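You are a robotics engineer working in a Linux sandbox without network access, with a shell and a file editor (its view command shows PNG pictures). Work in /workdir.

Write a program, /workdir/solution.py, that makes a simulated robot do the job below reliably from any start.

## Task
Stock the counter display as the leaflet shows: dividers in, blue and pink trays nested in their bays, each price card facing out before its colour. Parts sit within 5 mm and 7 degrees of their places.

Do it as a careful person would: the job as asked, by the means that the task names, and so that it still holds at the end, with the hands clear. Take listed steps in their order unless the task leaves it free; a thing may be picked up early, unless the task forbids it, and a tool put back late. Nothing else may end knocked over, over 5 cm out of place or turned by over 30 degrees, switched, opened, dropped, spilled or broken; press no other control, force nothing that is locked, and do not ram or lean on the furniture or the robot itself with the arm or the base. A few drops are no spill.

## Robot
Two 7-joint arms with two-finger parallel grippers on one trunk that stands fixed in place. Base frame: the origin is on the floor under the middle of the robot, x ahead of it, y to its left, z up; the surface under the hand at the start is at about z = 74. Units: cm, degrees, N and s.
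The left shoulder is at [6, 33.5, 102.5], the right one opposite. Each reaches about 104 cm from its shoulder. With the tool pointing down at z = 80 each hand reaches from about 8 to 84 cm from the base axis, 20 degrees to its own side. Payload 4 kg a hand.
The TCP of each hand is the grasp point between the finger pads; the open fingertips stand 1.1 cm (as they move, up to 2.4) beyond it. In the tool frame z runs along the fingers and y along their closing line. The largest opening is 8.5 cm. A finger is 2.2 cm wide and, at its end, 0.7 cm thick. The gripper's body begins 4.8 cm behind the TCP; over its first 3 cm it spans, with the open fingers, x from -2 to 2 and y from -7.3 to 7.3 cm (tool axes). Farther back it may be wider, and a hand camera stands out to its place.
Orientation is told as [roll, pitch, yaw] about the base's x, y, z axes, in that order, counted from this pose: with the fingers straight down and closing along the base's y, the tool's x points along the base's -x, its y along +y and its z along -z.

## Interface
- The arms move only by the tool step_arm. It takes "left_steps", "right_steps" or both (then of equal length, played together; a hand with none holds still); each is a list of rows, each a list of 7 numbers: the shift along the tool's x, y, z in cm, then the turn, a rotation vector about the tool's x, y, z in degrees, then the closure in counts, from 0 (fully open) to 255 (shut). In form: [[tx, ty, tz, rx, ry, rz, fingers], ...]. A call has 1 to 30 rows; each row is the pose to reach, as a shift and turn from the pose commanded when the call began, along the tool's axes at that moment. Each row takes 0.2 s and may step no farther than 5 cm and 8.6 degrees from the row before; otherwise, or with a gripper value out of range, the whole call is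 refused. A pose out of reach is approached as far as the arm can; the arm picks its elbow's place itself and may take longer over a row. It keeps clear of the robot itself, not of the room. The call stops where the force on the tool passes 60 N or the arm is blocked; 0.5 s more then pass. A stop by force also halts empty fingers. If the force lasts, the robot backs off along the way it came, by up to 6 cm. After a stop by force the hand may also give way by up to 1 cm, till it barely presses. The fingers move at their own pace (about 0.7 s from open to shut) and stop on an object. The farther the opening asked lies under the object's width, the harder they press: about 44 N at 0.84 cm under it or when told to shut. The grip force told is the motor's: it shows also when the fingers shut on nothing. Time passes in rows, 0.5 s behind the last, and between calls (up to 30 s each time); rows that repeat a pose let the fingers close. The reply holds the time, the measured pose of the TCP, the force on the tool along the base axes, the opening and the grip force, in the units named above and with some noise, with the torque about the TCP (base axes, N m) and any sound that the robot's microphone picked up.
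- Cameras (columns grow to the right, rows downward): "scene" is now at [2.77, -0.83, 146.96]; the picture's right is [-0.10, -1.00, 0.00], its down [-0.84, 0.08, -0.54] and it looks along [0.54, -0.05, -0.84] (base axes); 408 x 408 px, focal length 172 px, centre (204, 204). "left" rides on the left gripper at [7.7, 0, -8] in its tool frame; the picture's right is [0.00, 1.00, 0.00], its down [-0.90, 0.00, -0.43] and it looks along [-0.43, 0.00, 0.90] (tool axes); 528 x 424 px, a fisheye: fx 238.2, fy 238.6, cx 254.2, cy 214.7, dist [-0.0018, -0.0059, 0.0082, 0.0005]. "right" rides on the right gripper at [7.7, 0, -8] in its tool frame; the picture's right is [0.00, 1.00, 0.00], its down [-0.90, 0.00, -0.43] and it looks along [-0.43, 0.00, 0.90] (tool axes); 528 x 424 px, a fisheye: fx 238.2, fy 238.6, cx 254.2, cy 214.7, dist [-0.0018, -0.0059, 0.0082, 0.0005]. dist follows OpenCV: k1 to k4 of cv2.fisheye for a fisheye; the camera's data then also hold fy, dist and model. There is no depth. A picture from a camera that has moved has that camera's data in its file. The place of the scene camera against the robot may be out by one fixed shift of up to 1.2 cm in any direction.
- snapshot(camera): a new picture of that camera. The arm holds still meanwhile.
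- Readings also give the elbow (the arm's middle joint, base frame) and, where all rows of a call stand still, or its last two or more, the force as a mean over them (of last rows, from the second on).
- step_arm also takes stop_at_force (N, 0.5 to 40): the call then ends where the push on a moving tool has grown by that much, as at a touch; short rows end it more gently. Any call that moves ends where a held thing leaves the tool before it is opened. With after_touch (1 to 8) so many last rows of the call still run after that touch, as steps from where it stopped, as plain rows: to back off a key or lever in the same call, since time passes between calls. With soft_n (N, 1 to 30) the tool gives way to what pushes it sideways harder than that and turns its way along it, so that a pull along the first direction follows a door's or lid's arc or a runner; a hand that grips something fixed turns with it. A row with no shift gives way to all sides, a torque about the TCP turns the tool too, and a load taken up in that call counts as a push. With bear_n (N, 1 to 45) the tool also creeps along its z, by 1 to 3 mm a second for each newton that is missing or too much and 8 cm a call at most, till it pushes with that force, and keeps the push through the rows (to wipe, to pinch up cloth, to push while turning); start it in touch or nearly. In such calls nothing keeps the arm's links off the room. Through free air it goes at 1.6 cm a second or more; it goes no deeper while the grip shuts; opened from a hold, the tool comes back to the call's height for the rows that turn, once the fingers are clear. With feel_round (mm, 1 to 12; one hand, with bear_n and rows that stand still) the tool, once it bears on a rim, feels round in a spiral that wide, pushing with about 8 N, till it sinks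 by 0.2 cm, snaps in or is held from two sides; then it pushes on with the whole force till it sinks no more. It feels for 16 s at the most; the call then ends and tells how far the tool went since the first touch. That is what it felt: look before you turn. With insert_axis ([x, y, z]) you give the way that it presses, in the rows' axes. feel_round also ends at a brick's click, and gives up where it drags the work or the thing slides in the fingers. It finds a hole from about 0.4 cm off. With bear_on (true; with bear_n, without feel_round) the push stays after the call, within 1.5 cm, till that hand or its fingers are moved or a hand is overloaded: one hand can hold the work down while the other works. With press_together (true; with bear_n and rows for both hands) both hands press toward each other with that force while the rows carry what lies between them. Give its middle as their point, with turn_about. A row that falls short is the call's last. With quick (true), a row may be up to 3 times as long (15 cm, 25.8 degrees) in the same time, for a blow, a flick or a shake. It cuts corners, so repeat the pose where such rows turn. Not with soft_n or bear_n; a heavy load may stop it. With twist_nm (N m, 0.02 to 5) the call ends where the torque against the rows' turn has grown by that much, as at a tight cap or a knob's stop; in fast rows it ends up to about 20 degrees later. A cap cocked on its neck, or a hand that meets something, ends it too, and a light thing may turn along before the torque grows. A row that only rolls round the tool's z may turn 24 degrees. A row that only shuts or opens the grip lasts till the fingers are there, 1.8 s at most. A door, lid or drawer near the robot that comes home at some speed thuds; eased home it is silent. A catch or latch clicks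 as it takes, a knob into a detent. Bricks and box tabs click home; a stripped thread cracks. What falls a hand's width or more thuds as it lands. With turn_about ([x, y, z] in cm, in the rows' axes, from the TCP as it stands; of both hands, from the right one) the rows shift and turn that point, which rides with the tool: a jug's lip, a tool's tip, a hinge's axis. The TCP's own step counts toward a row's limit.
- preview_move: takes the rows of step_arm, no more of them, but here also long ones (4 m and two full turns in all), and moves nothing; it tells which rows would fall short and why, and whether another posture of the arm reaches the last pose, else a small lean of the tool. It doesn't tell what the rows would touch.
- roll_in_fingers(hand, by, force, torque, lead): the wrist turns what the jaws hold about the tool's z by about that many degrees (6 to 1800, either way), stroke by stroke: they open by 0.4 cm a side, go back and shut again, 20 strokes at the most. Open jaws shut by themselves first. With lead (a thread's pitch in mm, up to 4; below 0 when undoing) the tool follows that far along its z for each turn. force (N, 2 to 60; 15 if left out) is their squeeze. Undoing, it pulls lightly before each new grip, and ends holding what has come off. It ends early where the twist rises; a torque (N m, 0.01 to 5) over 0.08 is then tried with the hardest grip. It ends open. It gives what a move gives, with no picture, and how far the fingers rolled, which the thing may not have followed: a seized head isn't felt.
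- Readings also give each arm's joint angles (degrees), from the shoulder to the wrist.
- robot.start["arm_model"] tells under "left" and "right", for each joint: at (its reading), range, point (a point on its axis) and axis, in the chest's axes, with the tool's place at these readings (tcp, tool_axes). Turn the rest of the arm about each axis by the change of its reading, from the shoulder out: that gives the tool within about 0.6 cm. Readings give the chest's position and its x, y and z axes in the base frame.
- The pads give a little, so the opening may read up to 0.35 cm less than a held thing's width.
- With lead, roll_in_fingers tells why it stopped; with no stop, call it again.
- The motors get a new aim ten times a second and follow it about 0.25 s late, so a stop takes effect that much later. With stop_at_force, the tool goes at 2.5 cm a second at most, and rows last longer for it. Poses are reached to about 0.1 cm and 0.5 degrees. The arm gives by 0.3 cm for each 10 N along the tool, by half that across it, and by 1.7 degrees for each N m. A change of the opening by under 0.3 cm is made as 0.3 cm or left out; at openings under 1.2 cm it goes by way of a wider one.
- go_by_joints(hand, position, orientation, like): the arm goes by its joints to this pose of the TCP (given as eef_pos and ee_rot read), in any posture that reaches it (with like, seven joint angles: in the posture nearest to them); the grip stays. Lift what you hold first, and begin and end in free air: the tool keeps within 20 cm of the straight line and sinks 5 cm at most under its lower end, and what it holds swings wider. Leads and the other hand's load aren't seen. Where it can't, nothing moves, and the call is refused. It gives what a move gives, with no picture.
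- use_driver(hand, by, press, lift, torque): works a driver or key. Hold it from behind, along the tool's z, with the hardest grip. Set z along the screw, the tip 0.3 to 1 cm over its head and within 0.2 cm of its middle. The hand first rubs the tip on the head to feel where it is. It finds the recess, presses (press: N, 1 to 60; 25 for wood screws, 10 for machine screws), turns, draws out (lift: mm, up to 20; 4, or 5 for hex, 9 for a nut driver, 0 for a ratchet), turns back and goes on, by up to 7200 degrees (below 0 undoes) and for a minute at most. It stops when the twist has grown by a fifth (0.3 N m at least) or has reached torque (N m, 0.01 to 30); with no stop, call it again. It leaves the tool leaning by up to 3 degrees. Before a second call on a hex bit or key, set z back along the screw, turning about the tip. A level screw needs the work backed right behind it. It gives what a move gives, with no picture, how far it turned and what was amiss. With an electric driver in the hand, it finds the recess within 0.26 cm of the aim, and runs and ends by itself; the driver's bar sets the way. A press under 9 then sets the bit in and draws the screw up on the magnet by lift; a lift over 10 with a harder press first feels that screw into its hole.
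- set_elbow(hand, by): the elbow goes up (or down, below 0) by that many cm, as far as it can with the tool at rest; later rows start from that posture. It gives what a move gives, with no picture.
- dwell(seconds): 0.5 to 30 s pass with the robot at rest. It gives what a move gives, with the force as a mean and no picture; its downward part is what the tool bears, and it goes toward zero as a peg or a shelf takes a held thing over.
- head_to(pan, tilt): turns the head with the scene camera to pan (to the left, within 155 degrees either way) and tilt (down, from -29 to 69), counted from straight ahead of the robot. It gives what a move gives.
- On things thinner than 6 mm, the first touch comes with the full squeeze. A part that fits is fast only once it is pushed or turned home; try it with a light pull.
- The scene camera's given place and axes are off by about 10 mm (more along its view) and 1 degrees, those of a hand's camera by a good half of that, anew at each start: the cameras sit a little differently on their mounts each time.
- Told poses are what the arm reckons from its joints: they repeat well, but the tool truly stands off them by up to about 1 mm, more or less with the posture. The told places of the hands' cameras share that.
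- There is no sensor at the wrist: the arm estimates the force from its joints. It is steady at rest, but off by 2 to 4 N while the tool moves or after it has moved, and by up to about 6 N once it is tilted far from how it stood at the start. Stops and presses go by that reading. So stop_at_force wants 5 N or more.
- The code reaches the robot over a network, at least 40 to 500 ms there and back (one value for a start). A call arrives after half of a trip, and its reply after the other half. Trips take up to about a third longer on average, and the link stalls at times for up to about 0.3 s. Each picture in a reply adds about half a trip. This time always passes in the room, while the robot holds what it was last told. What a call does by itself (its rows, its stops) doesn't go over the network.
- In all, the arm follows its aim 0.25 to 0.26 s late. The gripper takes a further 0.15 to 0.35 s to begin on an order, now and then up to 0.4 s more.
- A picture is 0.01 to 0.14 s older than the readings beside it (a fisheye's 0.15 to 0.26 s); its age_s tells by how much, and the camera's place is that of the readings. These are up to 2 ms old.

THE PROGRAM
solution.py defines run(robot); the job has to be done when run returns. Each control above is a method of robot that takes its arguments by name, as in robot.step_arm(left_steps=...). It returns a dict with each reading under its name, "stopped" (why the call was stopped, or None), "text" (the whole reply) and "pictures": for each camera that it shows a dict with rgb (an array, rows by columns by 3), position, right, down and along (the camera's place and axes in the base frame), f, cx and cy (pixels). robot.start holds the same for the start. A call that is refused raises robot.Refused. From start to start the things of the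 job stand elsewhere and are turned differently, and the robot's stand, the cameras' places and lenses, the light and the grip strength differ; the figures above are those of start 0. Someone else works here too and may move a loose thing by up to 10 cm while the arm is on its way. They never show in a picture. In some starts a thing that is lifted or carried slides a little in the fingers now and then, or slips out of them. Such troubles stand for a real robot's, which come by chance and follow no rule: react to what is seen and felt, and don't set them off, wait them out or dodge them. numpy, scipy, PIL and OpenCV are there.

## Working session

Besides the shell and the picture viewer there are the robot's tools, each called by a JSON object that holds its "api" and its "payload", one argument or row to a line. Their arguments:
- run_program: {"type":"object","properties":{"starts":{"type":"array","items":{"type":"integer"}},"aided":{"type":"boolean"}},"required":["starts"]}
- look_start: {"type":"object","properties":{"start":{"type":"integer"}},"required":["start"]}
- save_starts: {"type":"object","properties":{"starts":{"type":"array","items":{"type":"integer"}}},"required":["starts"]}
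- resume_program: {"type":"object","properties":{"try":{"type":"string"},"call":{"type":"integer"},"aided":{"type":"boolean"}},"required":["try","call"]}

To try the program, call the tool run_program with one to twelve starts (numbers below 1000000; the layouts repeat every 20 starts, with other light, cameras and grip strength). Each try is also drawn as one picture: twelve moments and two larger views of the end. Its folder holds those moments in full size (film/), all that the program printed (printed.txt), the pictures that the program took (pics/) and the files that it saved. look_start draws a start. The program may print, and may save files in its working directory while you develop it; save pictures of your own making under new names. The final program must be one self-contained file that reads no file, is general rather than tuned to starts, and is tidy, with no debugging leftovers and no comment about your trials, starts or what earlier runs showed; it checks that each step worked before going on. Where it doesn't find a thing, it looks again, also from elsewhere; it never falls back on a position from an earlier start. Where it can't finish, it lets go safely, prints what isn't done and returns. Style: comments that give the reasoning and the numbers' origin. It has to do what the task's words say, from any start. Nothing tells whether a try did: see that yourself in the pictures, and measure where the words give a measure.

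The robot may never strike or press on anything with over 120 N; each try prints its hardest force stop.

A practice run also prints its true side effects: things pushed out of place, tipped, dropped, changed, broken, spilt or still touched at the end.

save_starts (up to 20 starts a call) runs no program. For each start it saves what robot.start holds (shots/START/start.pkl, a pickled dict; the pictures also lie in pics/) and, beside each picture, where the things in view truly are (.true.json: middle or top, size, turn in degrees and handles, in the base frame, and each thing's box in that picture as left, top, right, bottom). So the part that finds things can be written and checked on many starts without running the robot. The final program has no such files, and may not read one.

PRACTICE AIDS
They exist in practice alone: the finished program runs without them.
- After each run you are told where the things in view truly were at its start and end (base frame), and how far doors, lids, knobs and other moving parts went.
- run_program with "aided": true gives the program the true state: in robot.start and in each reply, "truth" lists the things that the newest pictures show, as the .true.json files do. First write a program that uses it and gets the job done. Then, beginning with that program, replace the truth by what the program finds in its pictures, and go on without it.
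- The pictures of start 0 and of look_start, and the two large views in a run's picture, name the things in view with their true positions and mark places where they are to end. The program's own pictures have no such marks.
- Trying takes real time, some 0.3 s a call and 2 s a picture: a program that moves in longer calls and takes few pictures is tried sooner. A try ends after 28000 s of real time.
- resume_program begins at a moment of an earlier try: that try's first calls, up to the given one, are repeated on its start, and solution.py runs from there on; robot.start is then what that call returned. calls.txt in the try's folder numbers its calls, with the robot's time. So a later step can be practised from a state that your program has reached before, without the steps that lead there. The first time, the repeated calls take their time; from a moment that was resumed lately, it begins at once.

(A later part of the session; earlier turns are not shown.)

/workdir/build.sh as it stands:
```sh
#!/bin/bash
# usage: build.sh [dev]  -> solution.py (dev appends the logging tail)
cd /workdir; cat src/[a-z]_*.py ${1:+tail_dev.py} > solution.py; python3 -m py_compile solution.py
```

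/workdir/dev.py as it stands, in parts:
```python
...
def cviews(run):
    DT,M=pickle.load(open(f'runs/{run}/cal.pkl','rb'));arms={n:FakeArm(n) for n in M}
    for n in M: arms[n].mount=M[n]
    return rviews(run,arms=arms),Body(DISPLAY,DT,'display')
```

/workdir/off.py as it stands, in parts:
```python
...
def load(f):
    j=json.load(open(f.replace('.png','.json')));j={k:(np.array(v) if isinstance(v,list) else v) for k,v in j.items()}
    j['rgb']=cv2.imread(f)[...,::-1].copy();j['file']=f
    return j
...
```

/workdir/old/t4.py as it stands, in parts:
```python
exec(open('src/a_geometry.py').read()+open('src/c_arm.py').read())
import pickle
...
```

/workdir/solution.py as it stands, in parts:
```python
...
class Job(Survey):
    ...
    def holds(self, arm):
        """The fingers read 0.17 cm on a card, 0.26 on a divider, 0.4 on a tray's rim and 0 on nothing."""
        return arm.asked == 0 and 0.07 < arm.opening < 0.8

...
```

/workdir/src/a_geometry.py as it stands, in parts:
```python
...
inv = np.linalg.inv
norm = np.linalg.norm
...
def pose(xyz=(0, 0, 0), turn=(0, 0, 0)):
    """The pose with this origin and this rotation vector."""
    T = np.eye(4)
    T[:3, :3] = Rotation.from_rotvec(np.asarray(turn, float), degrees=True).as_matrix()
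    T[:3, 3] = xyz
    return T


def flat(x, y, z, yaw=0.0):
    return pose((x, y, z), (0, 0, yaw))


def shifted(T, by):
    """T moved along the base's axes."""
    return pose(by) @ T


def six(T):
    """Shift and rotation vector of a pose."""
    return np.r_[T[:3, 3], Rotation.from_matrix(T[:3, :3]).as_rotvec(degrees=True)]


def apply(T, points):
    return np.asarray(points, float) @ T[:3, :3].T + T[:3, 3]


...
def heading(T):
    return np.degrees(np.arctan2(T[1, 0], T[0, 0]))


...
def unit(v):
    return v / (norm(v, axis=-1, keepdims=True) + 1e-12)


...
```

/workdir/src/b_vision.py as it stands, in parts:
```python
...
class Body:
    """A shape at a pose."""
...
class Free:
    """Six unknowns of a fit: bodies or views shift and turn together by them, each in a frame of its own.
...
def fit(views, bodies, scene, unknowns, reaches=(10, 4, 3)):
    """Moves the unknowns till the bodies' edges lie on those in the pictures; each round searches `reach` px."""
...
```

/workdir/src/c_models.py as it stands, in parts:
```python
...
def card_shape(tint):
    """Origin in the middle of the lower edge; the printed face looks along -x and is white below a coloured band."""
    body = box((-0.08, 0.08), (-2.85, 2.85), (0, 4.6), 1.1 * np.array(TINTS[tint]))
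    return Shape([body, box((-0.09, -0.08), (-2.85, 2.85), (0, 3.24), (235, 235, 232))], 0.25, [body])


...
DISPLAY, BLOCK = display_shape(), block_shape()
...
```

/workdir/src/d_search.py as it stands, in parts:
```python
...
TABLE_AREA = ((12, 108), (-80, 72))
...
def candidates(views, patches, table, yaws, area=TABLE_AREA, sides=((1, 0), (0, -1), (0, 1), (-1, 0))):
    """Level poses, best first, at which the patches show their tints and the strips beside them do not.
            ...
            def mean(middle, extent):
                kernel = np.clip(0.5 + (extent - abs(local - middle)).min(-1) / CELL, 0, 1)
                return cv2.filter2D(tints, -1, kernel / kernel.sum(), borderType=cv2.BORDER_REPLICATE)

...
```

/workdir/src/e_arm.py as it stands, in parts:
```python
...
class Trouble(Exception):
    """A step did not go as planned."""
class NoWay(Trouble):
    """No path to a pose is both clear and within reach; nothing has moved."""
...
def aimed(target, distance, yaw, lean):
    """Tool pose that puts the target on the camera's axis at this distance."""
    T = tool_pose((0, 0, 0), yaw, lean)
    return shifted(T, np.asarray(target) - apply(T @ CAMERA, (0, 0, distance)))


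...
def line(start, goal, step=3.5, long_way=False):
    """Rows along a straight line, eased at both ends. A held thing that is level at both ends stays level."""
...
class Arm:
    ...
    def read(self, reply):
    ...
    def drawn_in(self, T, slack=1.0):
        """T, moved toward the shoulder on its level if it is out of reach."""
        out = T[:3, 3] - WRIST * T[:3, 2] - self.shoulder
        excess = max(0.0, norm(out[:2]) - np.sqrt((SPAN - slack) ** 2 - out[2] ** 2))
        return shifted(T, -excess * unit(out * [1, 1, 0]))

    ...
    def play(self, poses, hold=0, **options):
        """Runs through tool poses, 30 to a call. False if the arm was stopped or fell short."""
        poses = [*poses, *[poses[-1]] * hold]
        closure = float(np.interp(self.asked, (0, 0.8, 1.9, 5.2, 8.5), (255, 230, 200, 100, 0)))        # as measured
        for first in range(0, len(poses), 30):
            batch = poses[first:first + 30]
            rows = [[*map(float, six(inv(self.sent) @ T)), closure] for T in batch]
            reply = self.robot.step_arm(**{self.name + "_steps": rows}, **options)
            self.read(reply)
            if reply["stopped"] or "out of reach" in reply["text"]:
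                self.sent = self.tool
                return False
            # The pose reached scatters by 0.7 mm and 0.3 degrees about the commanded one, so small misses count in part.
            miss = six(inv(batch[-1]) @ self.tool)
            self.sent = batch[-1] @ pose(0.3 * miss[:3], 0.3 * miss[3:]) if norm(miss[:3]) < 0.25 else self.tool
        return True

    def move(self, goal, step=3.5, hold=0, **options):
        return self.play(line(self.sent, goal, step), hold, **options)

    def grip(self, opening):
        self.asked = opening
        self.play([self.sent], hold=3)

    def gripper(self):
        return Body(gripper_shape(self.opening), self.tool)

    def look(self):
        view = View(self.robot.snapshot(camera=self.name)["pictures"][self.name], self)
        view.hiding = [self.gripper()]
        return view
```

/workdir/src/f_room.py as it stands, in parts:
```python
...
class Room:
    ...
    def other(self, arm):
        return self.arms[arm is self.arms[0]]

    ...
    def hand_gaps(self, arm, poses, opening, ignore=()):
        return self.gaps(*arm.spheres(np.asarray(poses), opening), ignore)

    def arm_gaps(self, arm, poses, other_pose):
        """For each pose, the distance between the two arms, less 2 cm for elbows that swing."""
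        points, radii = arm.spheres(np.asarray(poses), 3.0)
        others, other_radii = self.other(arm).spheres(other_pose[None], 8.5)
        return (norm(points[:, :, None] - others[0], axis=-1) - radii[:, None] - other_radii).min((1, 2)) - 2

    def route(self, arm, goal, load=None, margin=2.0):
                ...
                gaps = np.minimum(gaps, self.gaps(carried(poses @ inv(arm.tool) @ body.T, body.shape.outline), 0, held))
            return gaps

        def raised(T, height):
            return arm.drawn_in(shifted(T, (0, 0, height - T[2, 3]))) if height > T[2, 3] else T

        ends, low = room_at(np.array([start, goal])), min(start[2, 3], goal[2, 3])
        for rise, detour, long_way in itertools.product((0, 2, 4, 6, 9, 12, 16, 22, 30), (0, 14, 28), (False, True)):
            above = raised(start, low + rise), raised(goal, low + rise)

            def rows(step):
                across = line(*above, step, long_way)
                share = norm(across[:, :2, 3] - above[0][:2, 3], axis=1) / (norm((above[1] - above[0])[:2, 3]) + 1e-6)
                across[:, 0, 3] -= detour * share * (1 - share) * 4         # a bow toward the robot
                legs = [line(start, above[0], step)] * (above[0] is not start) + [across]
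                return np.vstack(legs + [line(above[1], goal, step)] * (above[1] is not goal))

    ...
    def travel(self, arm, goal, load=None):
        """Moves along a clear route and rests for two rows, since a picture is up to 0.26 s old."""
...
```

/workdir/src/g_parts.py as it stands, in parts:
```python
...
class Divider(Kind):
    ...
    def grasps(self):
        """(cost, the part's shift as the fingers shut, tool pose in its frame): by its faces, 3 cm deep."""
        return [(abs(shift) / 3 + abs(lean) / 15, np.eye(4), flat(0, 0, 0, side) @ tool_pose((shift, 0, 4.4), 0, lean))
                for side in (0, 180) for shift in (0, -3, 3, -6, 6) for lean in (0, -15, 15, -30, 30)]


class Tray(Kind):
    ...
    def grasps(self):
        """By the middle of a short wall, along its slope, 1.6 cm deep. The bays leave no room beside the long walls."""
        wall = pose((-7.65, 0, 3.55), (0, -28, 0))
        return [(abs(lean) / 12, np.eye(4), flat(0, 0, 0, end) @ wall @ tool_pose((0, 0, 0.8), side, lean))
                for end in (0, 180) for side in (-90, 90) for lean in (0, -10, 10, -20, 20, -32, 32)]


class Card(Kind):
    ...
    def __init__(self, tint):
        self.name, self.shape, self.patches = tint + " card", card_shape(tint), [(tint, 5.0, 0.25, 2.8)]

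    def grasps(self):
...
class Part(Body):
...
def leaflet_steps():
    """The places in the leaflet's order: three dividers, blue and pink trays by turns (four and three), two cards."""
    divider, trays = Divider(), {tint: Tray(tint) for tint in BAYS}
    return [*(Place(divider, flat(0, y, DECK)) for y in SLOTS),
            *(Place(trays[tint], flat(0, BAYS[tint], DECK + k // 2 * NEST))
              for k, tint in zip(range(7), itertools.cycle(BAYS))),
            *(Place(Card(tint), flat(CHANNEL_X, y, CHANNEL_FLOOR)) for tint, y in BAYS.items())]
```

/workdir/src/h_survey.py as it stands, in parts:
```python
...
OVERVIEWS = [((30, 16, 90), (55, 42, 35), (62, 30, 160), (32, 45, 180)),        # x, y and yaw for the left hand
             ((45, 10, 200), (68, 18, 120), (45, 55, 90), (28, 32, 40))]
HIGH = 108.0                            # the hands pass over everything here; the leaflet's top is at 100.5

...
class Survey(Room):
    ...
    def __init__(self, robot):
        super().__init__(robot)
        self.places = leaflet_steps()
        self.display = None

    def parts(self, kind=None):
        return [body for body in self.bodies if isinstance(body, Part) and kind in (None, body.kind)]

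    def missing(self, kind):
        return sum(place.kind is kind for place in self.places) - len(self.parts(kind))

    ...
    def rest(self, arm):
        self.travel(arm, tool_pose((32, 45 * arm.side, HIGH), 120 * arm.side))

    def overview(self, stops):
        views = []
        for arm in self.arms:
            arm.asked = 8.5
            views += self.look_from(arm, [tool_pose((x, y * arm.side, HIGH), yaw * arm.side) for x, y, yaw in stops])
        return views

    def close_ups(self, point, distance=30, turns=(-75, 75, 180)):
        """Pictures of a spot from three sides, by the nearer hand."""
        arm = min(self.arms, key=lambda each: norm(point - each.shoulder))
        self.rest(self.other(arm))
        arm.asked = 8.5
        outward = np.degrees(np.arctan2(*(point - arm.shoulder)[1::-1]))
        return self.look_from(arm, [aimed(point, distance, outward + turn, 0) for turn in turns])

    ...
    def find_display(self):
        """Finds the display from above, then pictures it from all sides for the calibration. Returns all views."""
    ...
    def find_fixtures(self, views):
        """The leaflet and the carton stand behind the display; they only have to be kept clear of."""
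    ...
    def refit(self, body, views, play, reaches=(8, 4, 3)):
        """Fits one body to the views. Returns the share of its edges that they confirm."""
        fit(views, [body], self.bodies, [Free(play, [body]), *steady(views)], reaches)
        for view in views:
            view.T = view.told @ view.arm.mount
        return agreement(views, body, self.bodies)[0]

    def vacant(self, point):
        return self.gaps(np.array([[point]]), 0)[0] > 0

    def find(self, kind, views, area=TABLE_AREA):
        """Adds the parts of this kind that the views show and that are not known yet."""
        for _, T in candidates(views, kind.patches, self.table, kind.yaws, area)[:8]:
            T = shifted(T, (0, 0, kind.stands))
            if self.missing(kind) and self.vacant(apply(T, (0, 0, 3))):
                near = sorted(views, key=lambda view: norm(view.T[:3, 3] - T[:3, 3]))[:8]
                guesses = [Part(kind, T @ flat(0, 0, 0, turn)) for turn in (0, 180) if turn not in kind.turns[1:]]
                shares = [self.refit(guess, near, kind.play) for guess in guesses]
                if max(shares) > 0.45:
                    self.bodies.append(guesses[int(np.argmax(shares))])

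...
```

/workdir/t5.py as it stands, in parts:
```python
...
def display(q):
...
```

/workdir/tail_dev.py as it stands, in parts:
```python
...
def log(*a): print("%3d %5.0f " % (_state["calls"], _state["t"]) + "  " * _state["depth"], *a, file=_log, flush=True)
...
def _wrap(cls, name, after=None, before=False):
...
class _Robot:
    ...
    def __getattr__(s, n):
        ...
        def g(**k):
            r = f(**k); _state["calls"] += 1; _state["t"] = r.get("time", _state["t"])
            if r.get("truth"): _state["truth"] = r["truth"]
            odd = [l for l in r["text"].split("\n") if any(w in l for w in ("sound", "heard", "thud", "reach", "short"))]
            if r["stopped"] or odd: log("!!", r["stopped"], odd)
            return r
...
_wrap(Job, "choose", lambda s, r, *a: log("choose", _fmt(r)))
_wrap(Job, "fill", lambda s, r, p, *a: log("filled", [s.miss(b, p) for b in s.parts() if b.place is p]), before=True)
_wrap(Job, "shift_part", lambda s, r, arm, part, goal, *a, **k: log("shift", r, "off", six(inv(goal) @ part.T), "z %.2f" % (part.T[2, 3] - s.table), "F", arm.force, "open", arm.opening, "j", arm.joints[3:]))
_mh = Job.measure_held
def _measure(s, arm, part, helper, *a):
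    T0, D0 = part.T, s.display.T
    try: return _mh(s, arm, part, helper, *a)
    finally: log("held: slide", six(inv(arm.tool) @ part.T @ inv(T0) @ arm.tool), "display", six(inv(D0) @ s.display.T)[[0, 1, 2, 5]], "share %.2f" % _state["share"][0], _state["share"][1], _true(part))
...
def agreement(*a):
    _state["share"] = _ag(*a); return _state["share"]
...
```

View /workdir/v/a.png

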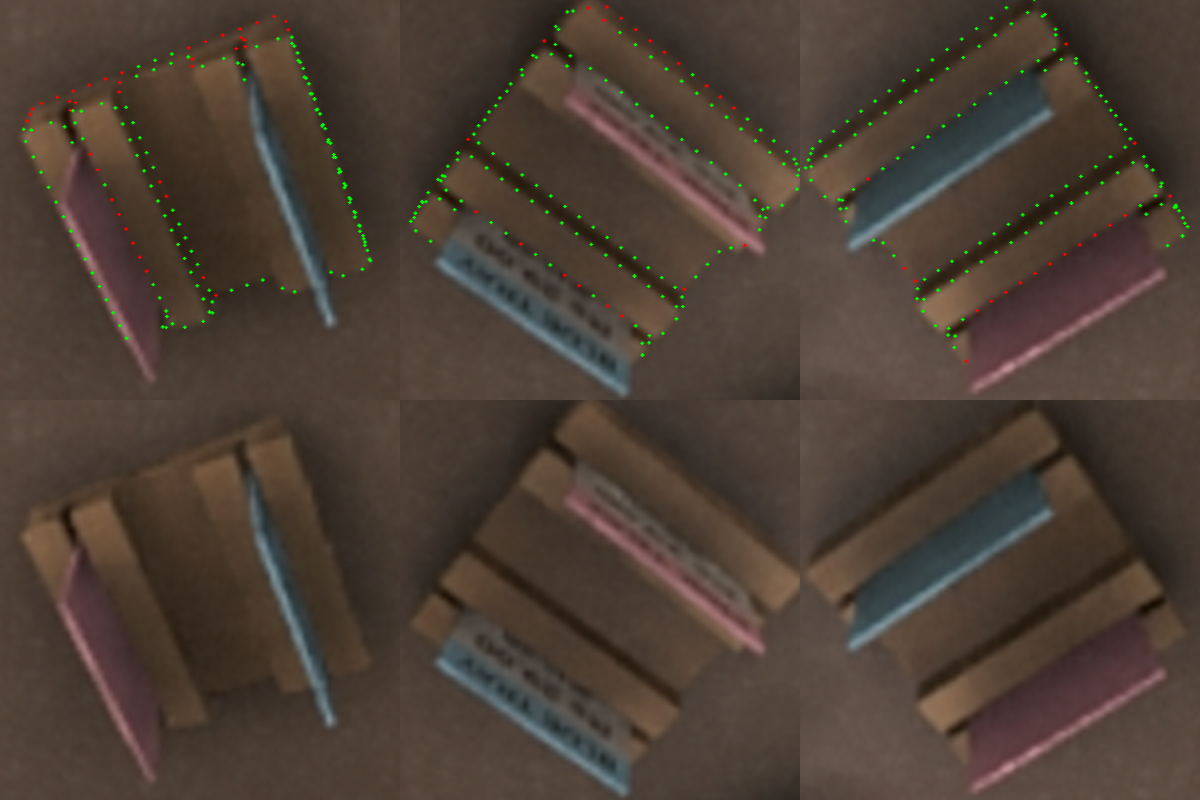

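```bash
cd /workdir && python3 - <<'E'
import re
p='src/h_survey.py'; s=open(p).read()
a=s.index('    def find(self, kind'); 
s=s[:a]+'''    def faces_out(self, card, views):
        """Whether the card is the right way round: its back has its tint all over, its face only at the top."""
        tinted = []
        for side in (-1, 1):
            points = apply(card.T, [(0.1 * side, y, z) for y in (-2, -1, 0, 1, 2) for z in (2.0, 2.4, 2.8)])
            facing = [view for view in views if side * unit(view.T[:3, 3] - points[7]) @ card.T[:3, 0] > 0.1]
            tinted.append(tint_map(facing, card.kind.tint, points[None]).mean() if facing else 0.2)
        return tinted[0] < tinted[1]

    def find(self, kind, views, area=TABLE_AREA):
        """Adds the parts of this kind that the views show and that are not known yet."""
        for _, T in candidates(views, kind.patches, self.table, kind.yaws, area)[:8]:
            part = Part(kind, raised(T, kind.stands))
            if self.missing(kind) and self.vacant(apply(part.T, (0, 0, 3))):
                near = sorted(views, key=lambda view: norm(view.T[:3, 3] - T[:3, 3]))[:8]
                share = self.refit(part, near, kind.play)
                if isinstance(kind, Card) and not self.faces_out(part, near):
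                    part.T = part.T @ flat(0, 0, 0, 180)
                    share = self.refit(part, near, kind.play)
                if share > 0.45:
                    self.bodies.append(part)

    def find_cards(self, views):
        """The cards are too small to be found from high up, so their wooden block is sought and pictured closely."""
        self.bodies = [body for body in self.bodies if body.shape is not BLOCK]
        spots = [T for _, T in candidates(views, [("wood", 2, 3.8, 3.8)], self.table, range(-45, 45, 6))]
        for T in [T for T in spots if self.vacant(apply(T, (0, 0, 1)))][:3]:
            close = self.close_ups(apply(T, (0, 0, 3)), 25)
            for kind in self.cards:
                self.find(kind, close, [(c - 8, c + 8) for c in T[:2, 3]])
            for card in [card for kind in self.cards for card in self.parts(kind) if not card.place][:1]:
                x, y = card.T[:2, 3]
                blocks = [Body(BLOCK, flat(x, y, self.table, heading(card.T)) @ flat(slot, 0, 0), "block")
                          for slot in (-2.5, 2.5)]
                self.bodies.append(max(blocks, key=lambda block: self.refit(block, close, BLOCK_PLAY, (6, 3))))
                return

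    def find_all(self, views):
        """Looks for every part that is not known, and again from other places if some are still missing."""
        for stops in (None, *OVERVIEWS[::-1]):
            if stops and any(self.missing(kind) for kind in self.kinds):
                views = self.overview(stops)
            for kind in self.kinds:
                if kind not in self.cards and self.missing(kind):
                    self.find(kind, views)
            if any(self.missing(kind) for kind in self.cards):
                self.find_cards(views)

    def review(self, point):
        """Looks a spot over after a surprise: forgets what is no longer there and finds it again."""
        views = self.close_ups(np.array([*point[:2], self.table + 3]), 34)
        for part in self.parts():
            if not part.place and norm(part.T[:2, 3] - point[:2]) < 18 and self.refit(part, views, part.kind.play) < 0.45:
                self.bodies.remove(part)
        self.find_all(views)
'''
s=s.replace('''        self.places = leaflet_steps()
''','''        self.places = leaflet_steps()
        self.kinds = list(dict.fromkeys(place.kind for place in self.places))
        self.cards = [kind for kind in self.kinds if isinstance(kind, Card)]
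''')
s=s.replace('''HIGH = 108.0 ''','''BLOCK_PLAY = (0.4, 0.8, 0.03, 0.05, 0.05, 3)
HIGH = 108.0 ''')
open(p,'w').write(s)

p='src/a_geometry.py'; s=open(p).read()
s=s.replace('''def six(T):''','''def raised(T, height):
    return shifted(T, (0, 0, height))


def six(T):''')
open(p,'w').write(s)

p='src/f_room.py'; s=open(p).read()
s=s.replace('''        def raised(T, height):
            return arm.drawn_in(shifted(T, (0, 0, height - T[2, 3]))) if height > T[2, 3] else T''','''        def at_least(T, height):
            return arm.drawn_in(raised(T, height - T[2, 3])) if height > T[2, 3] else T''')
s=s.replace("above = raised(start, low + rise), raised(goal, low + rise)","above = at_least(start, low + rise), at_least(goal, low + rise)")
open(p,'w').write(s)

p='src/g_parts.py'; s=open(p).read()
s=s.replace('''        self.name, self.shape, self.patches = tint + " card", card_shape(tint), [(tint, 5.0, 0.25, 2.8)]''','''        self.name, self.shape, self.patches = tint + " card", card_shape(tint), [(tint, 5.0, 0.25, 2.8)]
        self.tint = tint''')
open(p,'w').write(s)

p='src/e_arm.py'; s=open(p).read()
s=s.replace('''            reply = self.robot.step_arm(**{self.name + "_steps": rows}, **options)
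''','''            try:
                reply = self.robot.step_arm(**{self.name + "_steps": rows}, **options)
            except self.robot.Refused as refusal:
                raise Trouble("a move was refused: %s" % refusal)
''')
open(p,'w').write(s)
E
cat > src/i_job.py <<'E'


# ---------------------------------------------------------------- the job

SLIDE = (0.8, 0.05, 0.8, 1.5, 6, 0.7)       # how a pinched part may lie off its grasp, in tool axes
CARRY = 7.0                                 # a carried part passes this far over the table: 2 cm over any loose thing
BACK = pose((0, 0, -7))                     # from a grasp to where the fingers are clear and the camera sees the part
ATTEMPTS = 8


class Job(Survey):

    def __init__(self, robot):
        super().__init__(robot)
        self.arm = self.part = self.home = None     # the hand at work, its part, and where that was taken from

    def seat(self, place, part):
        """The part's pose in its place, the way round that is nearest to how it stands."""
        seats = [self.display.T @ place.seat @ flat(0, 0, 0, turn) for turn in place.kind.turns]
        return max(seats, key=lambda T: T[:3, 0] @ part.T[:3, 0])

    def miss(self, part, goal):
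        """How far the part is from a pose: cm at its middle, and degrees."""
        off, middle = inv(goal) @ part.T, part.shape.outline.mean(0)
        return norm(apply(off, middle) - middle), norm(six(off)[3:])

    def release_height(self, arm, part, tool):
        """How far over `tool` the fingers have to stay to keep 2 mm from the things round the seat as they open."""
        heights = np.arange(0, part.kind.drop + 0.05, 0.1)
        poses = [raised(tool, height) for height in heights]
        clear = np.min([self.hand_gaps(arm, poses, opening, [part]) for opening in (0.3, 0.9, part.kind.opening)], 0) > 0.2
        return heights[clear.argmax()] if clear.any() else None

    def choose(self, place, tried):
        """The part, arm and grasp with the most room and reach to spare, both where it waits and at the place."""
        kind, options = place.kind, []
        for part, arm in itertools.product(self.parts(kind), self.arms):
            if part.place:
                continue
            for number, (cost, give, grasp) in enumerate(kind.grasps()):
                at = part.T @ give @ grasp
                picking = [at, at @ BACK, part.T @ give @ pose((0, 0, CARRY)) @ grasp]
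                for turn in kind.turns:
                    goal = self.display.T @ place.seat @ flat(0, 0, 0, turn) @ grasp
                    slack = min(arm.slack(picking), arm.slack([goal, raised(goal, CARRY)]))
                    if slack > 0 and goal[:3, 2] @ self.display.T[:3, 0] > -0.1:    # not leaning in from the header
                        spent = cost + 3 / (slack + 1) + norm(at[:3, 3] - arm.shoulder) / 25
                        options.append((spent + 2 * tried.count((part, arm, number)), part, arm, number, picking, goal))
        best = None
        for cost, part, arm, number, picking, goal in sorted(options, key=lambda option: option[0]):
            if best and cost > best[0]:
                break
            gap = self.hand_gaps(arm, [*line(picking[0], picking[1], 2), picking[0]], kind.opening, [part]).min()
            if gap > 0.15 and self.release_height(arm, part, goal) is not None:
                cost += 2 / (gap + 0.3)
                if not best or cost < best[0]:
                    best = (cost, part, arm, number, goal)
        if not best:
            raise Trouble("no %s can be taken" % kind.name)
        return best[1:]

    def watch(self, helper, place, goal):
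        """Posts the free hand beside the place: the holding hand's camera sees a divider or card only edge-on."""
        target = apply(self.display.T @ place.seat, (0, 0, 4))
        helper.asked = 8.5
        for distance, turn, lean in itertools.product((30, 36), (50, 70) if isinstance(place.kind, Card) else (85, 65), (33, 20)):
            T = helper.drawn_in(aimed(target, distance, heading(self.display.T) - turn * helper.side, lean), 2)
            if helper.slack([T]) > 0 and self.arm_gaps(self.other(helper), [goal, raised(goal, CARRY)], T).min() > 2.5:
                try:
                    return self.travel(helper, T)
                except NoWay:
                    continue
        raise NoWay("no post for the %s hand to watch from" % helper.name)

    def pick(self, number):
        """Looks at the part from just above, takes it and lifts it."""
        arm, part, kind = self.arm, self.part, self.part.kind
        _, give, grasp = kind.grasps()[number]
        arm.asked = kind.opening + 5 * abs(give[0, 2])
        self.travel(arm, part.T @ give @ grasp @ BACK)
        if self.refit(part, [self.look(arm)], kind.play) < 0.45:
            raise Trouble("the %s is not where it was" % part.name)
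        at = part.T @ give @ grasp
        arm.move(at @ pose((0, 0, -4)))
        if not arm.move(at, 0.8, hold=1, stop_at_force=7):
            raise Trouble("the fingers met something over the " + part.name)
        arm.grip(0)
        if not arm.holds():
            raise Trouble("the fingers missed the " + part.name)
        self.home, part.T = part.T, arm.tool @ inv(grasp)
        self.shift_part(part.T @ pose((0, 0, CARRY - (part.T[2, 3] - self.table))), 2.0)

    def shift_part(self, goal, step=1.0, **options):
        """Moves the held part straight to a pose. False if the arm was stopped."""
        arm, part = self.arm, self.part
        grasp = inv(part.T) @ arm.tool
        done = arm.move(goal @ grasp, step, hold=2, **options)
        part.T = arm.tool @ inv(grasp)
        if not arm.holds():
            raise Trouble("the %s slipped out of the fingers" % part.name)
        return done

    def measure_held(self, helper):
        """Fits the held part and the display to the same pictures, so that the arm's own errors drop out."""
        arm, part = self.arm, self.part
        views = [self.look(each) for each in (arm, helper) if each]
        fixed = [self.display, *(each for each in self.parts() if each.place)]
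        frames = [self.display.T] * len(fixed)
        unknowns = [Free(SLIDE, [part], [arm.tool]), Free((0.1, 0.1, 0.05, 0.02, 0.02, 0.15), fixed, frames),
                    *(Free([0.1] * 6, [view]) for view in views[1:])]
        fit(views, [part, self.display], self.bodies, unknowns, (14, 7, 4, 3))
        if agreement(views, part, self.bodies)[0] < 0.35:
            raise Trouble("the %s is not seen in the fingers" % part.name)

    def line_up(self, place, helper, height):
        """Holds the part at this height over its seat, correcting until the pictures show it there."""
        for _ in range(4):
            self.shift_part(raised(self.seat(place, self.part), height))
            self.measure_held(helper)
            shift, turn = self.miss(self.part, raised(self.seat(place, self.part), height))
            if shift < 0.4 and turn < 3:
                return
        raise Trouble("the %s does not stay still in the fingers" % self.part.name)

    def insert(self, place, goal, helper):
        """Brings the held part over its place, lines it up by sight and lowers it with a guard on the force."""
        arm, part, kind = self.arm, self.part, self.part.kind
        self.travel(arm, raised(goal, max(kind.mouth + 2, CARRY - place.seat[2, 3])), part)
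        if helper:
            self.measure_held(helper)
        for _ in range(3):
            self.line_up(place, helper, kind.mouth + (0.8 if helper else 2))
            seat = self.seat(place, part)
            short = self.release_height(arm, part, seat @ inv(part.T) @ arm.tool)
            if short is None:
                break
            self.shift_part(raised(seat, kind.mouth + 0.4))
            self.shift_part(raised(seat, short or -0.15), 0.35, stop_at_force=6)
            if part.T[2, 3] - seat[2, 3] < short + 0.4:
                return
        raise Trouble("the %s does not go into its place" % part.name)

    def let_go(self):
        self.arm.grip(self.part.kind.opening)
        self.arm.move(self.arm.sent @ BACK, 2.0, hold=2)

    def fill(self, place, tried):
        self.arm = self.part = None
        part, arm, number, goal = self.choose(place, tried)
        tried.append((part, arm, number))
        self.arm, self.part = arm, part
        helper = None if isinstance(place.kind, Tray) else self.other(arm)
        if self.arm_gaps(arm, [part.T @ place.kind.grasps()[number][2], goal], self.other(arm).tool).min() < 8 or not helper:
            self.rest(self.other(arm))
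        self.pick(number)
        if helper:
            self.watch(helper, place, goal)
        self.insert(place, goal, helper)
        self.let_go()
        part.T = self.seat(place, part)
        share = self.refit(part, [self.look(each) for each in (arm, helper) if each], (0.4, 0.4, 0.3, 3, 3, 3))
        shift, turn = self.miss(part, self.seat(place, part))
        if share < 0.4 or shift > 0.45 or turn > 6:
            raise Trouble("the %s does not sit right" % part.name)
        part.place = place

    def free_hand(self):
        """Sets a held part down where it was taken from, and draws the fingers clear."""
        arm, part = self.arm, self.part
        if arm and arm.holds():
            self.shift_part(raised(part.T, max(0.0, self.table + CARRY - part.T[2, 3])))
            self.rest(self.other(arm))
            self.travel(arm, raised(self.home, CARRY) @ inv(part.T) @ arm.tool, part)
            self.shift_part(raised(self.home, 2))
            self.shift_part(raised(self.home, -0.3), 0.35, stop_at_force=6)
            self.let_go()
        elif arm and arm.tool[2, 3] < self.table + 10:
            self.let_go()

    def stock(self, place):
        """Fills one place. After any trouble the table is looked over before the next attempt."""
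        tried = []
        for _ in range(ATTEMPTS):
            try:
                return self.fill(place, tried)
            except Trouble as trouble:
                print("%s; looking again" % trouble)
            self.free_hand()
            if self.part:
                self.bodies.remove(self.part)
                self.review(self.part.T[:3, 3])
            else:
                self.find_all([])
        raise Trouble("no %s could be put in" % place.kind.name)
E
cat > src/z_run.py <<'E'


def run(robot):
    job = Job(robot)
    try:
        views = job.find_display()
        job.find_fixtures(views)
        job.find_all(views)
        for place in job.places:
            job.stock(place)
    except Trouble as trouble:
        print("Stopping: %s" % trouble)
    for arm in job.arms:
        try:
            job.rest(arm)
        except Trouble as trouble:
            print(trouble)
    filled = [part.place for part in job.parts()]
    left = [place.kind.name for place in job.places if place not in filled]
    print("Not done: " + ", ".join(left) if left else "The display is stocked.")
E
python3 - <<'E'
p='/workdir/src/e_arm.py'; s=open(p).read()
s=s.replace('''    def gripper(self):''','''    def holds(self):
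        """The fingers read 0.17 cm on a card, 0.26 on a divider, 0.4 on a tray's rim and 0 on nothing."""
        return self.asked == 0 and 0.07 < self.opening < 0.8

    def gripper(self):''')
open(p,'w').write(s)
p='/workdir/tail_dev.py'; s=open(p).read()
s=s.replace('''if r["stopped"] or odd: log("!!", r["stopped"], odd)''','''if r["stopped"] or odd: log("!!", (r["stopped"] or "")[:90], odd, "" if "as much as was asked" in (r["stopped"] or "") else r["text"].replace("\\n", " | "))''')
s=s.replace('''[s.miss(b, p) for b in s.parts() if b.place is p]''','''np.array(s.miss(s.part, s.seat(p, s.part)))''')
s=s.replace('''lambda s, r, arm, part, goal, *a, **k: log("shift", r, "off", six(inv(goal) @ part.T), "z %.2f" % (part.T[2, 3] - s.table), "F", arm.force, "open", arm.opening, "j", arm.joints[3:]))''','''lambda s, r, goal, *a, **k: log("shift", r, "off", six(inv(goal) @ s.part.T), "z %.2f" % (s.part.T[2, 3] - s.table), "F", s.arm.force, "open", s.arm.opening, "j", s.arm.joints[3:]))
_wrap(Job, "free_hand", before=True); _wrap(Survey, "review", before=True); _wrap(Survey, "overview", before=True)
_wrap(Survey, "faces_out", lambda s, r, *a: log("faces_out", r))''')
s=s.replace('''def _measure(s, arm, part, helper, *a):
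    T0, D0 = part.T, s.display.T
    try: return _mh(s, arm, part, helper, *a)''','''def _measure(s, *a):
    arm, part = s.arm, s.part
    T0, D0 = part.T, s.display.T
    try: return _mh(s, *a)''')
open(p,'w').write(s)
E
cat > t15.py <<'E'
from dev import *
class R: start=pickle.load(open('shots/1/start.pkl','rb'))
for run,keys in [('009_start1',('053_','057_','060_'))]:
    V,D=cviews(run); j=Job(R()); j.display=D; j.bodies=[D]; j.table=D.T[2,3]
    close=[v for v in V if any(k in v.file for k in keys)]
    j.close_ups=lambda *a: close
    tm=tint_map
    def tint_map(v,t,p):
        r=tm(v,t,p)
        if p.shape[0]==1: print(t,len(v),r.mean())
        return r
    import dev; dev.tint_map=tint_map
    j.find_cards(V[:18])
    for b in j.bodies: print(b.name,six(b.T))
E
python3 t15.py
```

```text
blue 1 1.3842834e-16
blue 1 0.7990467
pink 1 2.2481739e-09
pink 2 0.87422615
display [ 58.029 -11.983  73.983  -0.003  -0.01   -0.02 ]
blue card [ 65.017 -48.429  74.797  -0.36    2.374  21.757]
pink card [ 60.675 -50.168  74.804   0.397  -1.915  21.792]
block [ 62.892 -49.296  73.99    0.      0.     21.753]
```

```bash
cd /workdir && python3 - <<'E'
p='src/h_survey.py'; s=open(p).read()
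s=s.replace('''            for card in [card for kind in self.cards for card in self.parts(kind) if not card.place][:1]:
                x, y = card.T[:2, 3]
                blocks = [Body(BLOCK, flat(x, y, self.table, heading(card.T)) @ flat(slot, 0, 0), "block")
                          for slot in (-2.5, 2.5)]
                self.bodies.append(max(blocks, key=lambda block: self.refit(block, close, BLOCK_PLAY, (6, 3))))
                return
''','''            cards = [card for kind in self.cards for card in self.parts(kind) if not card.place]
            if cards:
                blocks = [Body(BLOCK, flat(*cards[0].T[:2, 3], self.table, heading(cards[0].T)) @ flat(slot, 0, 0), "block")
                          for slot in (-2.5, 2.5)]
                self.bodies.append(max(blocks, key=lambda block: self.refit(block, close, BLOCK_PLAY, (6, 3))))
                for card in cards:
                    self.refit(card, close, card.kind.play, (4, 3))
                return
''')
open(p,'w').write(s)
E
python3 t15.py | tail -3; ./build.sh dev
```

```text
blue card [ 65.063 -48.407  74.799  -0.251   1.849  21.685]
pink card [ 60.541 -50.219  74.811   0.077  -0.104  21.691]
block [ 62.892 -49.296  73.99    0.      0.     21.753]
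```

{"api": "run_program", "payload": {
  "starts": [1,2,3,4],
  "aided": true
}}

```text
start 1: the program ran to its end; ended at 570 s after 206 calls; force stops 0; side effects: none; picture: runs/010_start1/film.png
truly, at the start (base frame, cm): shelf divider middle [35.7, 8.4, 76.5], turned 71.0 degrees; shelf divider middle [34.9, -18.3, 76.5], turned -88.0 degrees; shelf divider middle [43.2, -18.8, 76.5], turned 101.0 degrees; snack tray middle [73.6, 13.0, 75.9], turned -83.0 degrees; snack tray middle [38.3, -54.7, 75.9], turned 177.0 degrees; snack tray middle [49.5, 31.2, 75.9], turned 104.0 degrees; snack tray middle [63.9, -34.7, 75.9], turned -92.0 degrees; snack tray middle [50.0, 15.4, 75.9], turned -82.0 degrees; snack tray middle [45.7, -37.5, 75.9], turned -78.0 degrees; snack tray middle [76.6, 30.0, 75.9], turned 60.0 degrees; price card middle [65.2, -48.4, 77.1], turned -68.0 degrees; price card middle [60.6, -50.2, 77.1], turned -68.0 degrees; counter display middle [57.7, -12.0, 79.0], turned -90.0 degrees; ticket block middle [62.9, -49.3, 75.0], turned -68.0 degrees; leaflet middle [87.8, -16.2, 87.3], turned -88.0 degrees
truly, at the end (base frame, cm): shelf divider middle [58.0, 0.8, 78.7], turned 0.0 degrees; shelf divider middle [58.0, -12.0, 78.7], turned -180.0 degrees; shelf divider middle [58.1, -24.8, 78.7], turned -180.0 degrees; snack tray middle [73.6, 13.0, 75.9], turned -83.0 degrees; snack tray middle [38.3, -54.7, 75.9], turned 177.0 degrees; snack tray middle [49.5, 31.2, 75.9], turned 104.0 degrees; snack tray middle [63.9, -34.7, 75.9], turned -92.0 degrees; snack tray middle [50.0, 15.4, 75.9], turned -82.0 degrees; snack tray middle [45.7, -37.5, 75.9], turned -78.0 degrees; snack tray middle [76.6,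 30.0, 75.9], turned 60.0 degrees; price card middle [65.2, -48.4, 77.1], turned -68.0 degrees; price card middle [60.6, -50.2, 77.1], turned -68.0 degrees
the right hand did not get through: stopped in row 24 (right hand): the arm was blocked (forearm on something outside); the commanded pose is now the measured one; looking again
the right hand did not get through: stopped in row 1 (right hand): the arm was blocked (forearm on something outside); the commanded pose is now the measured one; looking again
the right hand did not get through: stopped in row 29 (right hand): the arm was blocked; the commanded pose is now the measured one; looking again
the right hand did not get through: stopped in row 1 (right hand): the arm was blocked (forearm on something outside); the commanded pose is now the measured one; looking again
the right hand did not get through: stopped in row 1 (right hand): the arm was blocked (forearm on something outside); the commanded pose is now the measured one; looking again
the right hand did not get through: stopped in row 1 (right hand): the arm was blocked (forearm on something outside); the commanded pose is now the measured one; looking again
the right hand did not get through: stopped in row 1 (right hand): the arm was blocked (forearm on something outside); the commanded pose is now the measured one; looking again
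the right hand did not get through: stopped in row 30 (right hand): the arm was blocked (forearm on something outside); the commanded pose is now the measured one; looking again
Stopping: no blue tray could be put in
Not done: blue tray, pink tray, blue tray, pink tray, blue tray, pink tray, blue tray, blue card, pink card

start 2: the program ran to its end; ended at 678 s after 243 calls; force stops 0; side effects: none; picture: runs/010_start2/film.png
truly, at the start (base frame, cm): shelf divider middle [25.4, 2.1, 76.5], turned 90.0 degrees; shelf divider middle [29.6, 1.3, 76.5], turned -88.0 degrees; shelf divider middle [34.1, 1.9, 76.5], turned -92.0 degrees; snack tray middle [54.9, 25.4, 75.9], turned -93.0 degrees; snack tray middle [41.6, -43.1, 75.9], turned 178.0 degrees; snack tray middle [33.4, 45.8, 75.9], turned 92.0 degrees; snack tray middle [61.5, -21.3, 75.9], turned -81.0 degrees; snack tray middle [34.6, 28.1, 75.9], turned -74.0 degrees; snack tray middle [33.6, -24.6, 75.9], turned -76.0 degrees; snack tray middle [59.6, 52.4, 75.9], turned -66.0 degrees; price card middle [66.1, -34.3, 77.1], turned -67.0 degrees; price card middle [61.5, -36.3, 77.1], turned -67.0 degrees; counter display middle [47.7, 3.0, 79.0], turned -90.0 degrees; leaflet middle [78.4, 10.6, 87.3], turned -97.0 degrees; ticket block middle [63.8, -35.3, 75.0], turned -67.0 degrees
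truly, at the end (base frame, cm): shelf divider middle [25.4, 2.2, 76.5], turned 90.0 degrees; shelf divider middle [29.6, 1.1, 76.5], turned -88.0 degrees; shelf divider middle [33.9, 1.8, 76.5], turned -91.0 degrees; snack tray middle [54.9, 25.4, 75.9], turned -93.0 degrees; snack tray middle [41.6, -43.1, 75.9], turned 178.0 degrees; snack tray middle [33.4, 45.8, 75.9], turned 92.0 degrees; snack tray middle [61.5, -21.3, 75.9], turned -81.0 degrees; snack tray middle [34.6, 28.1, 75.9], turned -74.0 degrees; snack tray middle [33.6, -24.6, 75.9], turned -76.0 degrees; snack tray middle [59.6, 52.4, 75.9], turned -66.0 degrees; price card middle [66.1, -34.3, 77.1], turned -67.0 degrees; price card middle [61.5, -36.3, 77.1], turned -67.0 degrees
no clear way for the left hand; looking again
no clear way for the right hand; looking again
no clear way for the left hand; looking again
no clear way for the left hand; looking again
no clear way for the right hand; looking again
no clear way for the left hand; looking again
no clear way for the left hand; looking again
no clear way for the right hand; looking again
Stopping: no divider could be put in
Not done: divider, divider, divider, blue tray, pink tray, blue tray, pink tray, blue tray, pink tray, blue tray, blue card, pink card

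start 3: the program ran to its end; ended at 651 s after 248 calls; force stops 0; side effects: none; picture: runs/010_start3/film.png
truly, at the start (base frame, cm): shelf divider middle [21.8, -14.3, 76.5], turned -90.0 degrees; shelf divider middle [25.7, -17.1, 76.5], turned -87.0 degrees; shelf divider middle [32.7, -19.6, 76.5], turned -85.0 degrees; snack tray middle [54.1, 7.8, 75.9], turned -87.0 degrees; snack tray middle [32.4, -62.6, 75.9], turned 9.0 degrees; snack tray middle [40.0, 31.3, 75.9], turned -169.0 degrees; snack tray middle [54.2, -41.1, 75.9], turned -89.0 degrees; snack tray middle [29.8, 6.8, 75.9], turned -89.0 degrees; snack tray middle [32.3, -42.4, 75.9], turned -70.0 degrees; snack tray middle [71.9, 26.1, 75.9], turned 154.0 degrees; price card middle [64.2, -55.7, 77.1], turned -114.0 degrees; price card middle [59.6, -53.7, 77.1], turned -114.0 degrees; counter display middle [47.7, -17.0, 79.0], turned -90.0 degrees
truly, at the end (base frame, cm): shelf divider middle [21.8, -14.3, 76.5], turned -90.0 degrees; shelf divider middle [25.7, -17.1, 76.5], turned -87.0 degrees; shelf divider middle [32.8, -19.5, 76.5], turned -86.0 degrees; snack tray middle [54.1, 7.8, 75.9], turned -87.0 degrees; snack tray middle [32.4, -62.6, 75.9], turned 9.0 degrees; snack tray middle [40.0, 31.3, 75.9], turned -169.0 degrees; snack tray middle [54.2, -41.1, 75.9], turned -89.0 degrees; snack tray middle [29.8, 6.8, 75.9], turned -89.0 degrees; snack tray middle [32.3, -42.4, 75.9], turned -70.0 degrees; snack tray middle [71.9, 26.1, 75.9], turned 154.0 degrees; price card middle [64.2, -55.7, 77.1], turned -114.0 degrees; price card middle [59.6, -53.7, 77.1], turned -114.0 degrees
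no clear way for the right hand; looking again
no clear way for the right hand; looking again
no clear way for the right hand; looking again
no clear way for the right hand; looking again
no clear way for the right hand; looking again
no clear way for the right hand; looking again
no clear way for the right hand; looking again
no clear way for the right hand; looking again
Stopping: no divider could be put in
Not done: divider, divider, divider, blue tray, pink tray, blue tray, pink tray, blue tray, pink tray, blue tray, blue card, pink card

start 4: the program ran to its end; ended at 693 s after 247 calls; force stops 0; side effects: none; picture: runs/010_start4/film.png
truly, at the start (base frame, cm): shelf divider middle [31.2, -18.6, 76.5], turned -91.0 degrees; shelf divider middle [36.8, 0.0, 76.5], turned -84.0 degrees; shelf divider middle [43.1, -6.5, 76.5], turned -79.0 degrees; snack tray middle [63.0, 24.5, 75.9], turned -108.0 degrees; snack tray middle [51.1, -49.3, 75.9], turned 100.0 degrees; snack tray middle [44.2, 43.1, 75.9], turned 20.0 degrees; snack tray middle [64.3, -28.6, 75.9], turned -90.0 degrees; snack tray middle [38.9, 22.3, 75.9], turned -84.0 degrees; snack tray middle [43.6, -26.6, 75.9], turned -95.0 degrees; snack tray middle [73.0, 44.5, 75.9], turned -174.0 degrees; price card middle [74.8, -41.2, 77.1], turned -91.0 degrees; price card middle [69.8, -41.1, 77.1], turned -91.0 degrees; counter display middle [57.7, -2.0, 79.0], turned -90.0 degrees; leaflet middle [86.5, 7.2, 87.3], turned -90.0 degrees
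truly, at the end (base frame, cm): shelf divider middle [31.4, -18.5, 76.5], turned -92.0 degrees; shelf divider middle [36.8, 0.0, 76.5], turned -84.0 degrees; shelf divider middle [43.1, -6.5, 76.5], turned -79.0 degrees; snack tray middle [63.0, 24.5, 75.9], turned -108.0 degrees; snack tray middle [51.1, -49.3, 75.9], turned 100.0 degrees; snack tray middle [44.2, 43.1, 75.9], turned 20.0 degrees; snack tray middle [64.3, -28.6, 75.9], turned -90.0 degrees; snack tray middle [38.9, 22.3, 75.9], turned -84.0 degrees; snack tray middle [43.6, -26.6, 75.9], turned -95.0 degrees; snack tray middle [73.0, 44.5, 75.9], turned -174.0 degrees; price card middle [74.8, -41.2, 77.1], turned -91.0 degrees; price card middle [69.8, -41.1, 77.1], turned -91.0 degrees
no clear way for the right hand; looking again
no clear way for the right hand; looking again
no clear way for the right hand; looking again
no clear way for the right hand; looking again
no clear way for the right hand; looking again
no clear way for the right hand; looking again
no clear way for the right hand; looking again
no clear way for the right hand; looking again
Stopping: no divider could be put in
Not done: divider, divider, divider, blue tray, pink tray, blue tray, pink tray, blue tray, pink tray, blue tray, blue card, pink card
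```

```bash
cd /workdir; grep -n '!!' runs/010_start1/log.txt | grep -v "as much" | head -3 | cut -c1-1100; echo; grep -A12 -m1 'fill place' runs/010_start2/log.txt | cut -c1-200;  grep -A8 -m1 'fill place' runs/010_start4/log.txt | cut -c1-200; grep -c . runs/010_start*/log.txt
```

```text
57:113   273    !! stopped in row 24 (right hand): the arm was blocked (forearm on something outside); the co [] time: 273.0 | left_eef_pos: [31.98, 45.0, 107.95] | left_ee_rot: [-0.1, 0.1, 120.0] | left_contact_force: [-0.8, -0.5, -0.3] | left_mean force: [0.85, -2.04, 0.26] | left_moment: [0.07, -0.14, -0.06] | left_opening: 1.82 | left_gripper_force: 0.0 | left_joint angles: [-36.3, -3.0, -10.4, 103.2, -0.7, 79.7, 86.0] | left_elbow: [3.8, 32.1, 144.49] | right_eef_pos: [37.78, -65.38, 84.6] | right_ee_rot: [27.7, -0.3, -2.2] | right_contact_force: [0.3, -2.1, 1.0] | right_mean force: [-1.08, -2.87, -2.39] | right_moment: [0.08, -0.02, 0.34] | right_opening: 1.88 | right_gripper_force: 0.1 | right_joint angles: [-53.4, 47.5, 5.7, 79.6, -20.0, 77.6, -115.3] | right_elbow: [24.11, -58.31, 130.91] | right joints allow a turn about the tool's z of: [90.0, -350.0] | the right forearm leant on something, up to 17 N | chest position: [0.0, 0.01, 102.47] | chest axes: [[1.0, 0.0, 0.0], [0.0, 1.0, -0.0001], [0.0, 0.0001, 1.0]] | head pan, tilt: [-11.1, 58.9] | stops so far: 1 | stopped in 
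64:125   311    !! stopped in row 1 (right hand): the arm was blocked (forearm on something outside); the com [] time: 311.4 | left_eef_pos: [32.0, 45.0, 107.96] | left_ee_rot: [-0.1, 0.1, 120.1] | left_contact_force: [-0.6, -0.9, -0.4] | left_moment: [0.1, -0.09, 0.03] | left_opening: 1.82 | left_gripper_force: 0.1 | left_joint angles: [-36.2, -3.0, -10.3, 103.2, -0.7, 79.7, 86.0] | left_elbow: [3.8, 32.1, 144.49] | right_eef_pos: [38.47, -64.0, 84.79] | right_ee_rot: [27.9, -0.9, -1.7] | right_contact_force: [1.2, -2.2, -1.1] | right_moment: [0.12, 0.15, 0.14] | right_opening: 1.91 | right_gripper_force: 0.0 | right_joint angles: [-54.4, 46.5, 1.6, 81.3, -18.3, 75.8, -117.4] | right_elbow: [23.31, -58.2, 131.39] | right joints allow a turn about the tool's z of: [90.0, -360.0] | the right forearm leant on something, up to 57 N | chest position: [-0.01, -0.01, 102.48] | chest axes: [[1.0, 0.0, 0.0], [0.0, 1.0, 0.0], [0.0, 0.0, 1.0]] | head pan, tilt: [-11.1, 58.9] | hardest press of base, trunk or arm so far: 55 N | stops so far: 2 | stopped in row 1 (right hand): the arm was blocke
71:136   347    !! stopped in row 29 (right hand): the arm was blocked; the commanded pose is now the measure [] time: 347.4 | left_eef_pos: [32.01, 44.98, 107.96] | left_ee_rot: [-0.1, 0.1, 120.1] | left_contact_force: [-0.2, -1.3, -0.4] | left_moment: [0.16, -0.11, -0.05] | left_opening: 1.82 | left_gripper_force: 0.1 | left_joint angles: [-36.2, -3.0, -10.3, 103.2, -0.7, 79.7, 85.9] | left_elbow: [3.8, 32.1, 144.49] | right_eef_pos: [37.93, -65.6, 85.21] | right_ee_rot: [26.8, 0.2, 4.5] | right_contact_force: [1.1, -1.8, 0.6] | right_moment: [0.04, 0.13, 0.14] | right_opening: 1.91 | right_gripper_force: 0.0 | right_joint angles: [-56.3, 48.0, -3.1, 76.7, -11.4, 78.8, -117.2] | right_elbow: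 [22.9, -59.3, 130.59] | right joints allow a turn about the tool's z of: [90.0, -350.0] | the right forearm leant on something, up to 15 N | chest position: [-0.01, -0.01, 102.48] | chest axes: [[1.0, 0.0, 0.0], [0.0, 1.0, -0.0001], [0.0, 0.0001, 1.0]] | head pan, tilt: [-11.1, 58.9] | hardest press of base, trunk or arm so far: 55 N | stops so far: 3 | stopped in row 29 (right hand): the arm w

 47   130  fill place[  0.  -12.8   2.2] ()
 47   130    choose (divider[29.57  1.29 74.02  0.06  0.09 92.38], left, 0, [48.   -9.83 80.6 ])
 49   136    refit divider[29.59  1.24 74.02 -0.06 -0.03 92.47] 1 share 0.86 true-est [ 0.01  0.06 -0.02] yaw -88.0 tilt 0
 53   144    shift True off [-0.04 -0.01  0.03  0.   -0.    0.  ] z 7.03 F [-1.4 -1.7 -1.7] open 0.29 j [112.4  -2.3  41.   36.3]
 54   150  fill RAISED NoWay('no clear way for the left hand')
 54   150  free_hand
 55   151    shift True off [ 0.    0.01 -0.01  0.   -0.   -0.  ] z 7.02 F [-1.9 -1.6 -0.3] open 0.29 j [112.4  -2.3  41.   36.3]
 59   163    shift True off [-0.03 -0.02 -0.   -0.14  0.38 -0.27] z 2.02 F [-1.8 -1.8 -0.6] open 0.29 j [115.5  -4.5  31.9  39. ]
 60   166      !! stopped in row 10 (left hand): the force on the tool changed by as much as was asked; the  [] 
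 60   166    shift False off [-0.06 -0.    0.35 -0.04 -0.02 -0.17] z 0.07 F [-2.1 -1.3 -0.7] open 0.29 j [115.8  -4.5  29.1  38.8]
 62   170  review [29.6   1.18 74.07]
 70   191    refit divider[34.12  1.87 74.01 -0.05 -0.03 88.4 ] 3 share 0.97 true-est [-0.02  0.03 -0.01] yaw -92.0 tilt 0
 70   191    refit divider[25.35  2.08 74.02  0.02  0.05 89.8 ] 3 share 0.96 true-est [ 0.04  0.02 -0.02] yaw 90.0 tilt 0
 46   126  fill place[  0.  -12.8   2.2] ()
 46   126    choose (divider[ 31.14 -18.57  73.97   0.    -0.    89.  ], right, 0, [ 58.04 -14.74  80.57])
 48   133    refit divider[ 31.17 -18.6   73.98  -0.03  -0.03  89.  ] 1 share 1.00 true-est [0.03 0.   0.02] yaw -91.0 tilt 0
 52   141    shift True off [-0.02 -0.01 -0.05 -0.    0.    0.  ] z 6.95 F [0.3 1.1 1.4] open 0.29 j [ 131.6  -15.9   33.9 -102.9]
 54   149  fill RAISED NoWay('no clear way for the right hand')
 54   149  free_hand
 55   151    shift True off [ 0.    0.   -0.06  0.    0.    0.  ] z 6.94 F [ 1.9 -0.5  1.4] open 0.29 j [ 131.6  -15.9   33.9 -102.9]
 59   163    shift True off [-0.01 -0.03 -0.01 -0.06  0.1  -0.  ] z 2.00 F [-0.7 -1.6  1.8] open 0.29 j [134.7 -24.9  23.3 -94.3]
 60   165      !! stopped in row 10 (right hand): the force on the tool changed by as much as was asked; the [] 
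runs/010_start1/log.txt:111
runs/010_start2/log.txt:136
runs/010_start3/log.txt:136
runs/010_start4/log.txt:134
```

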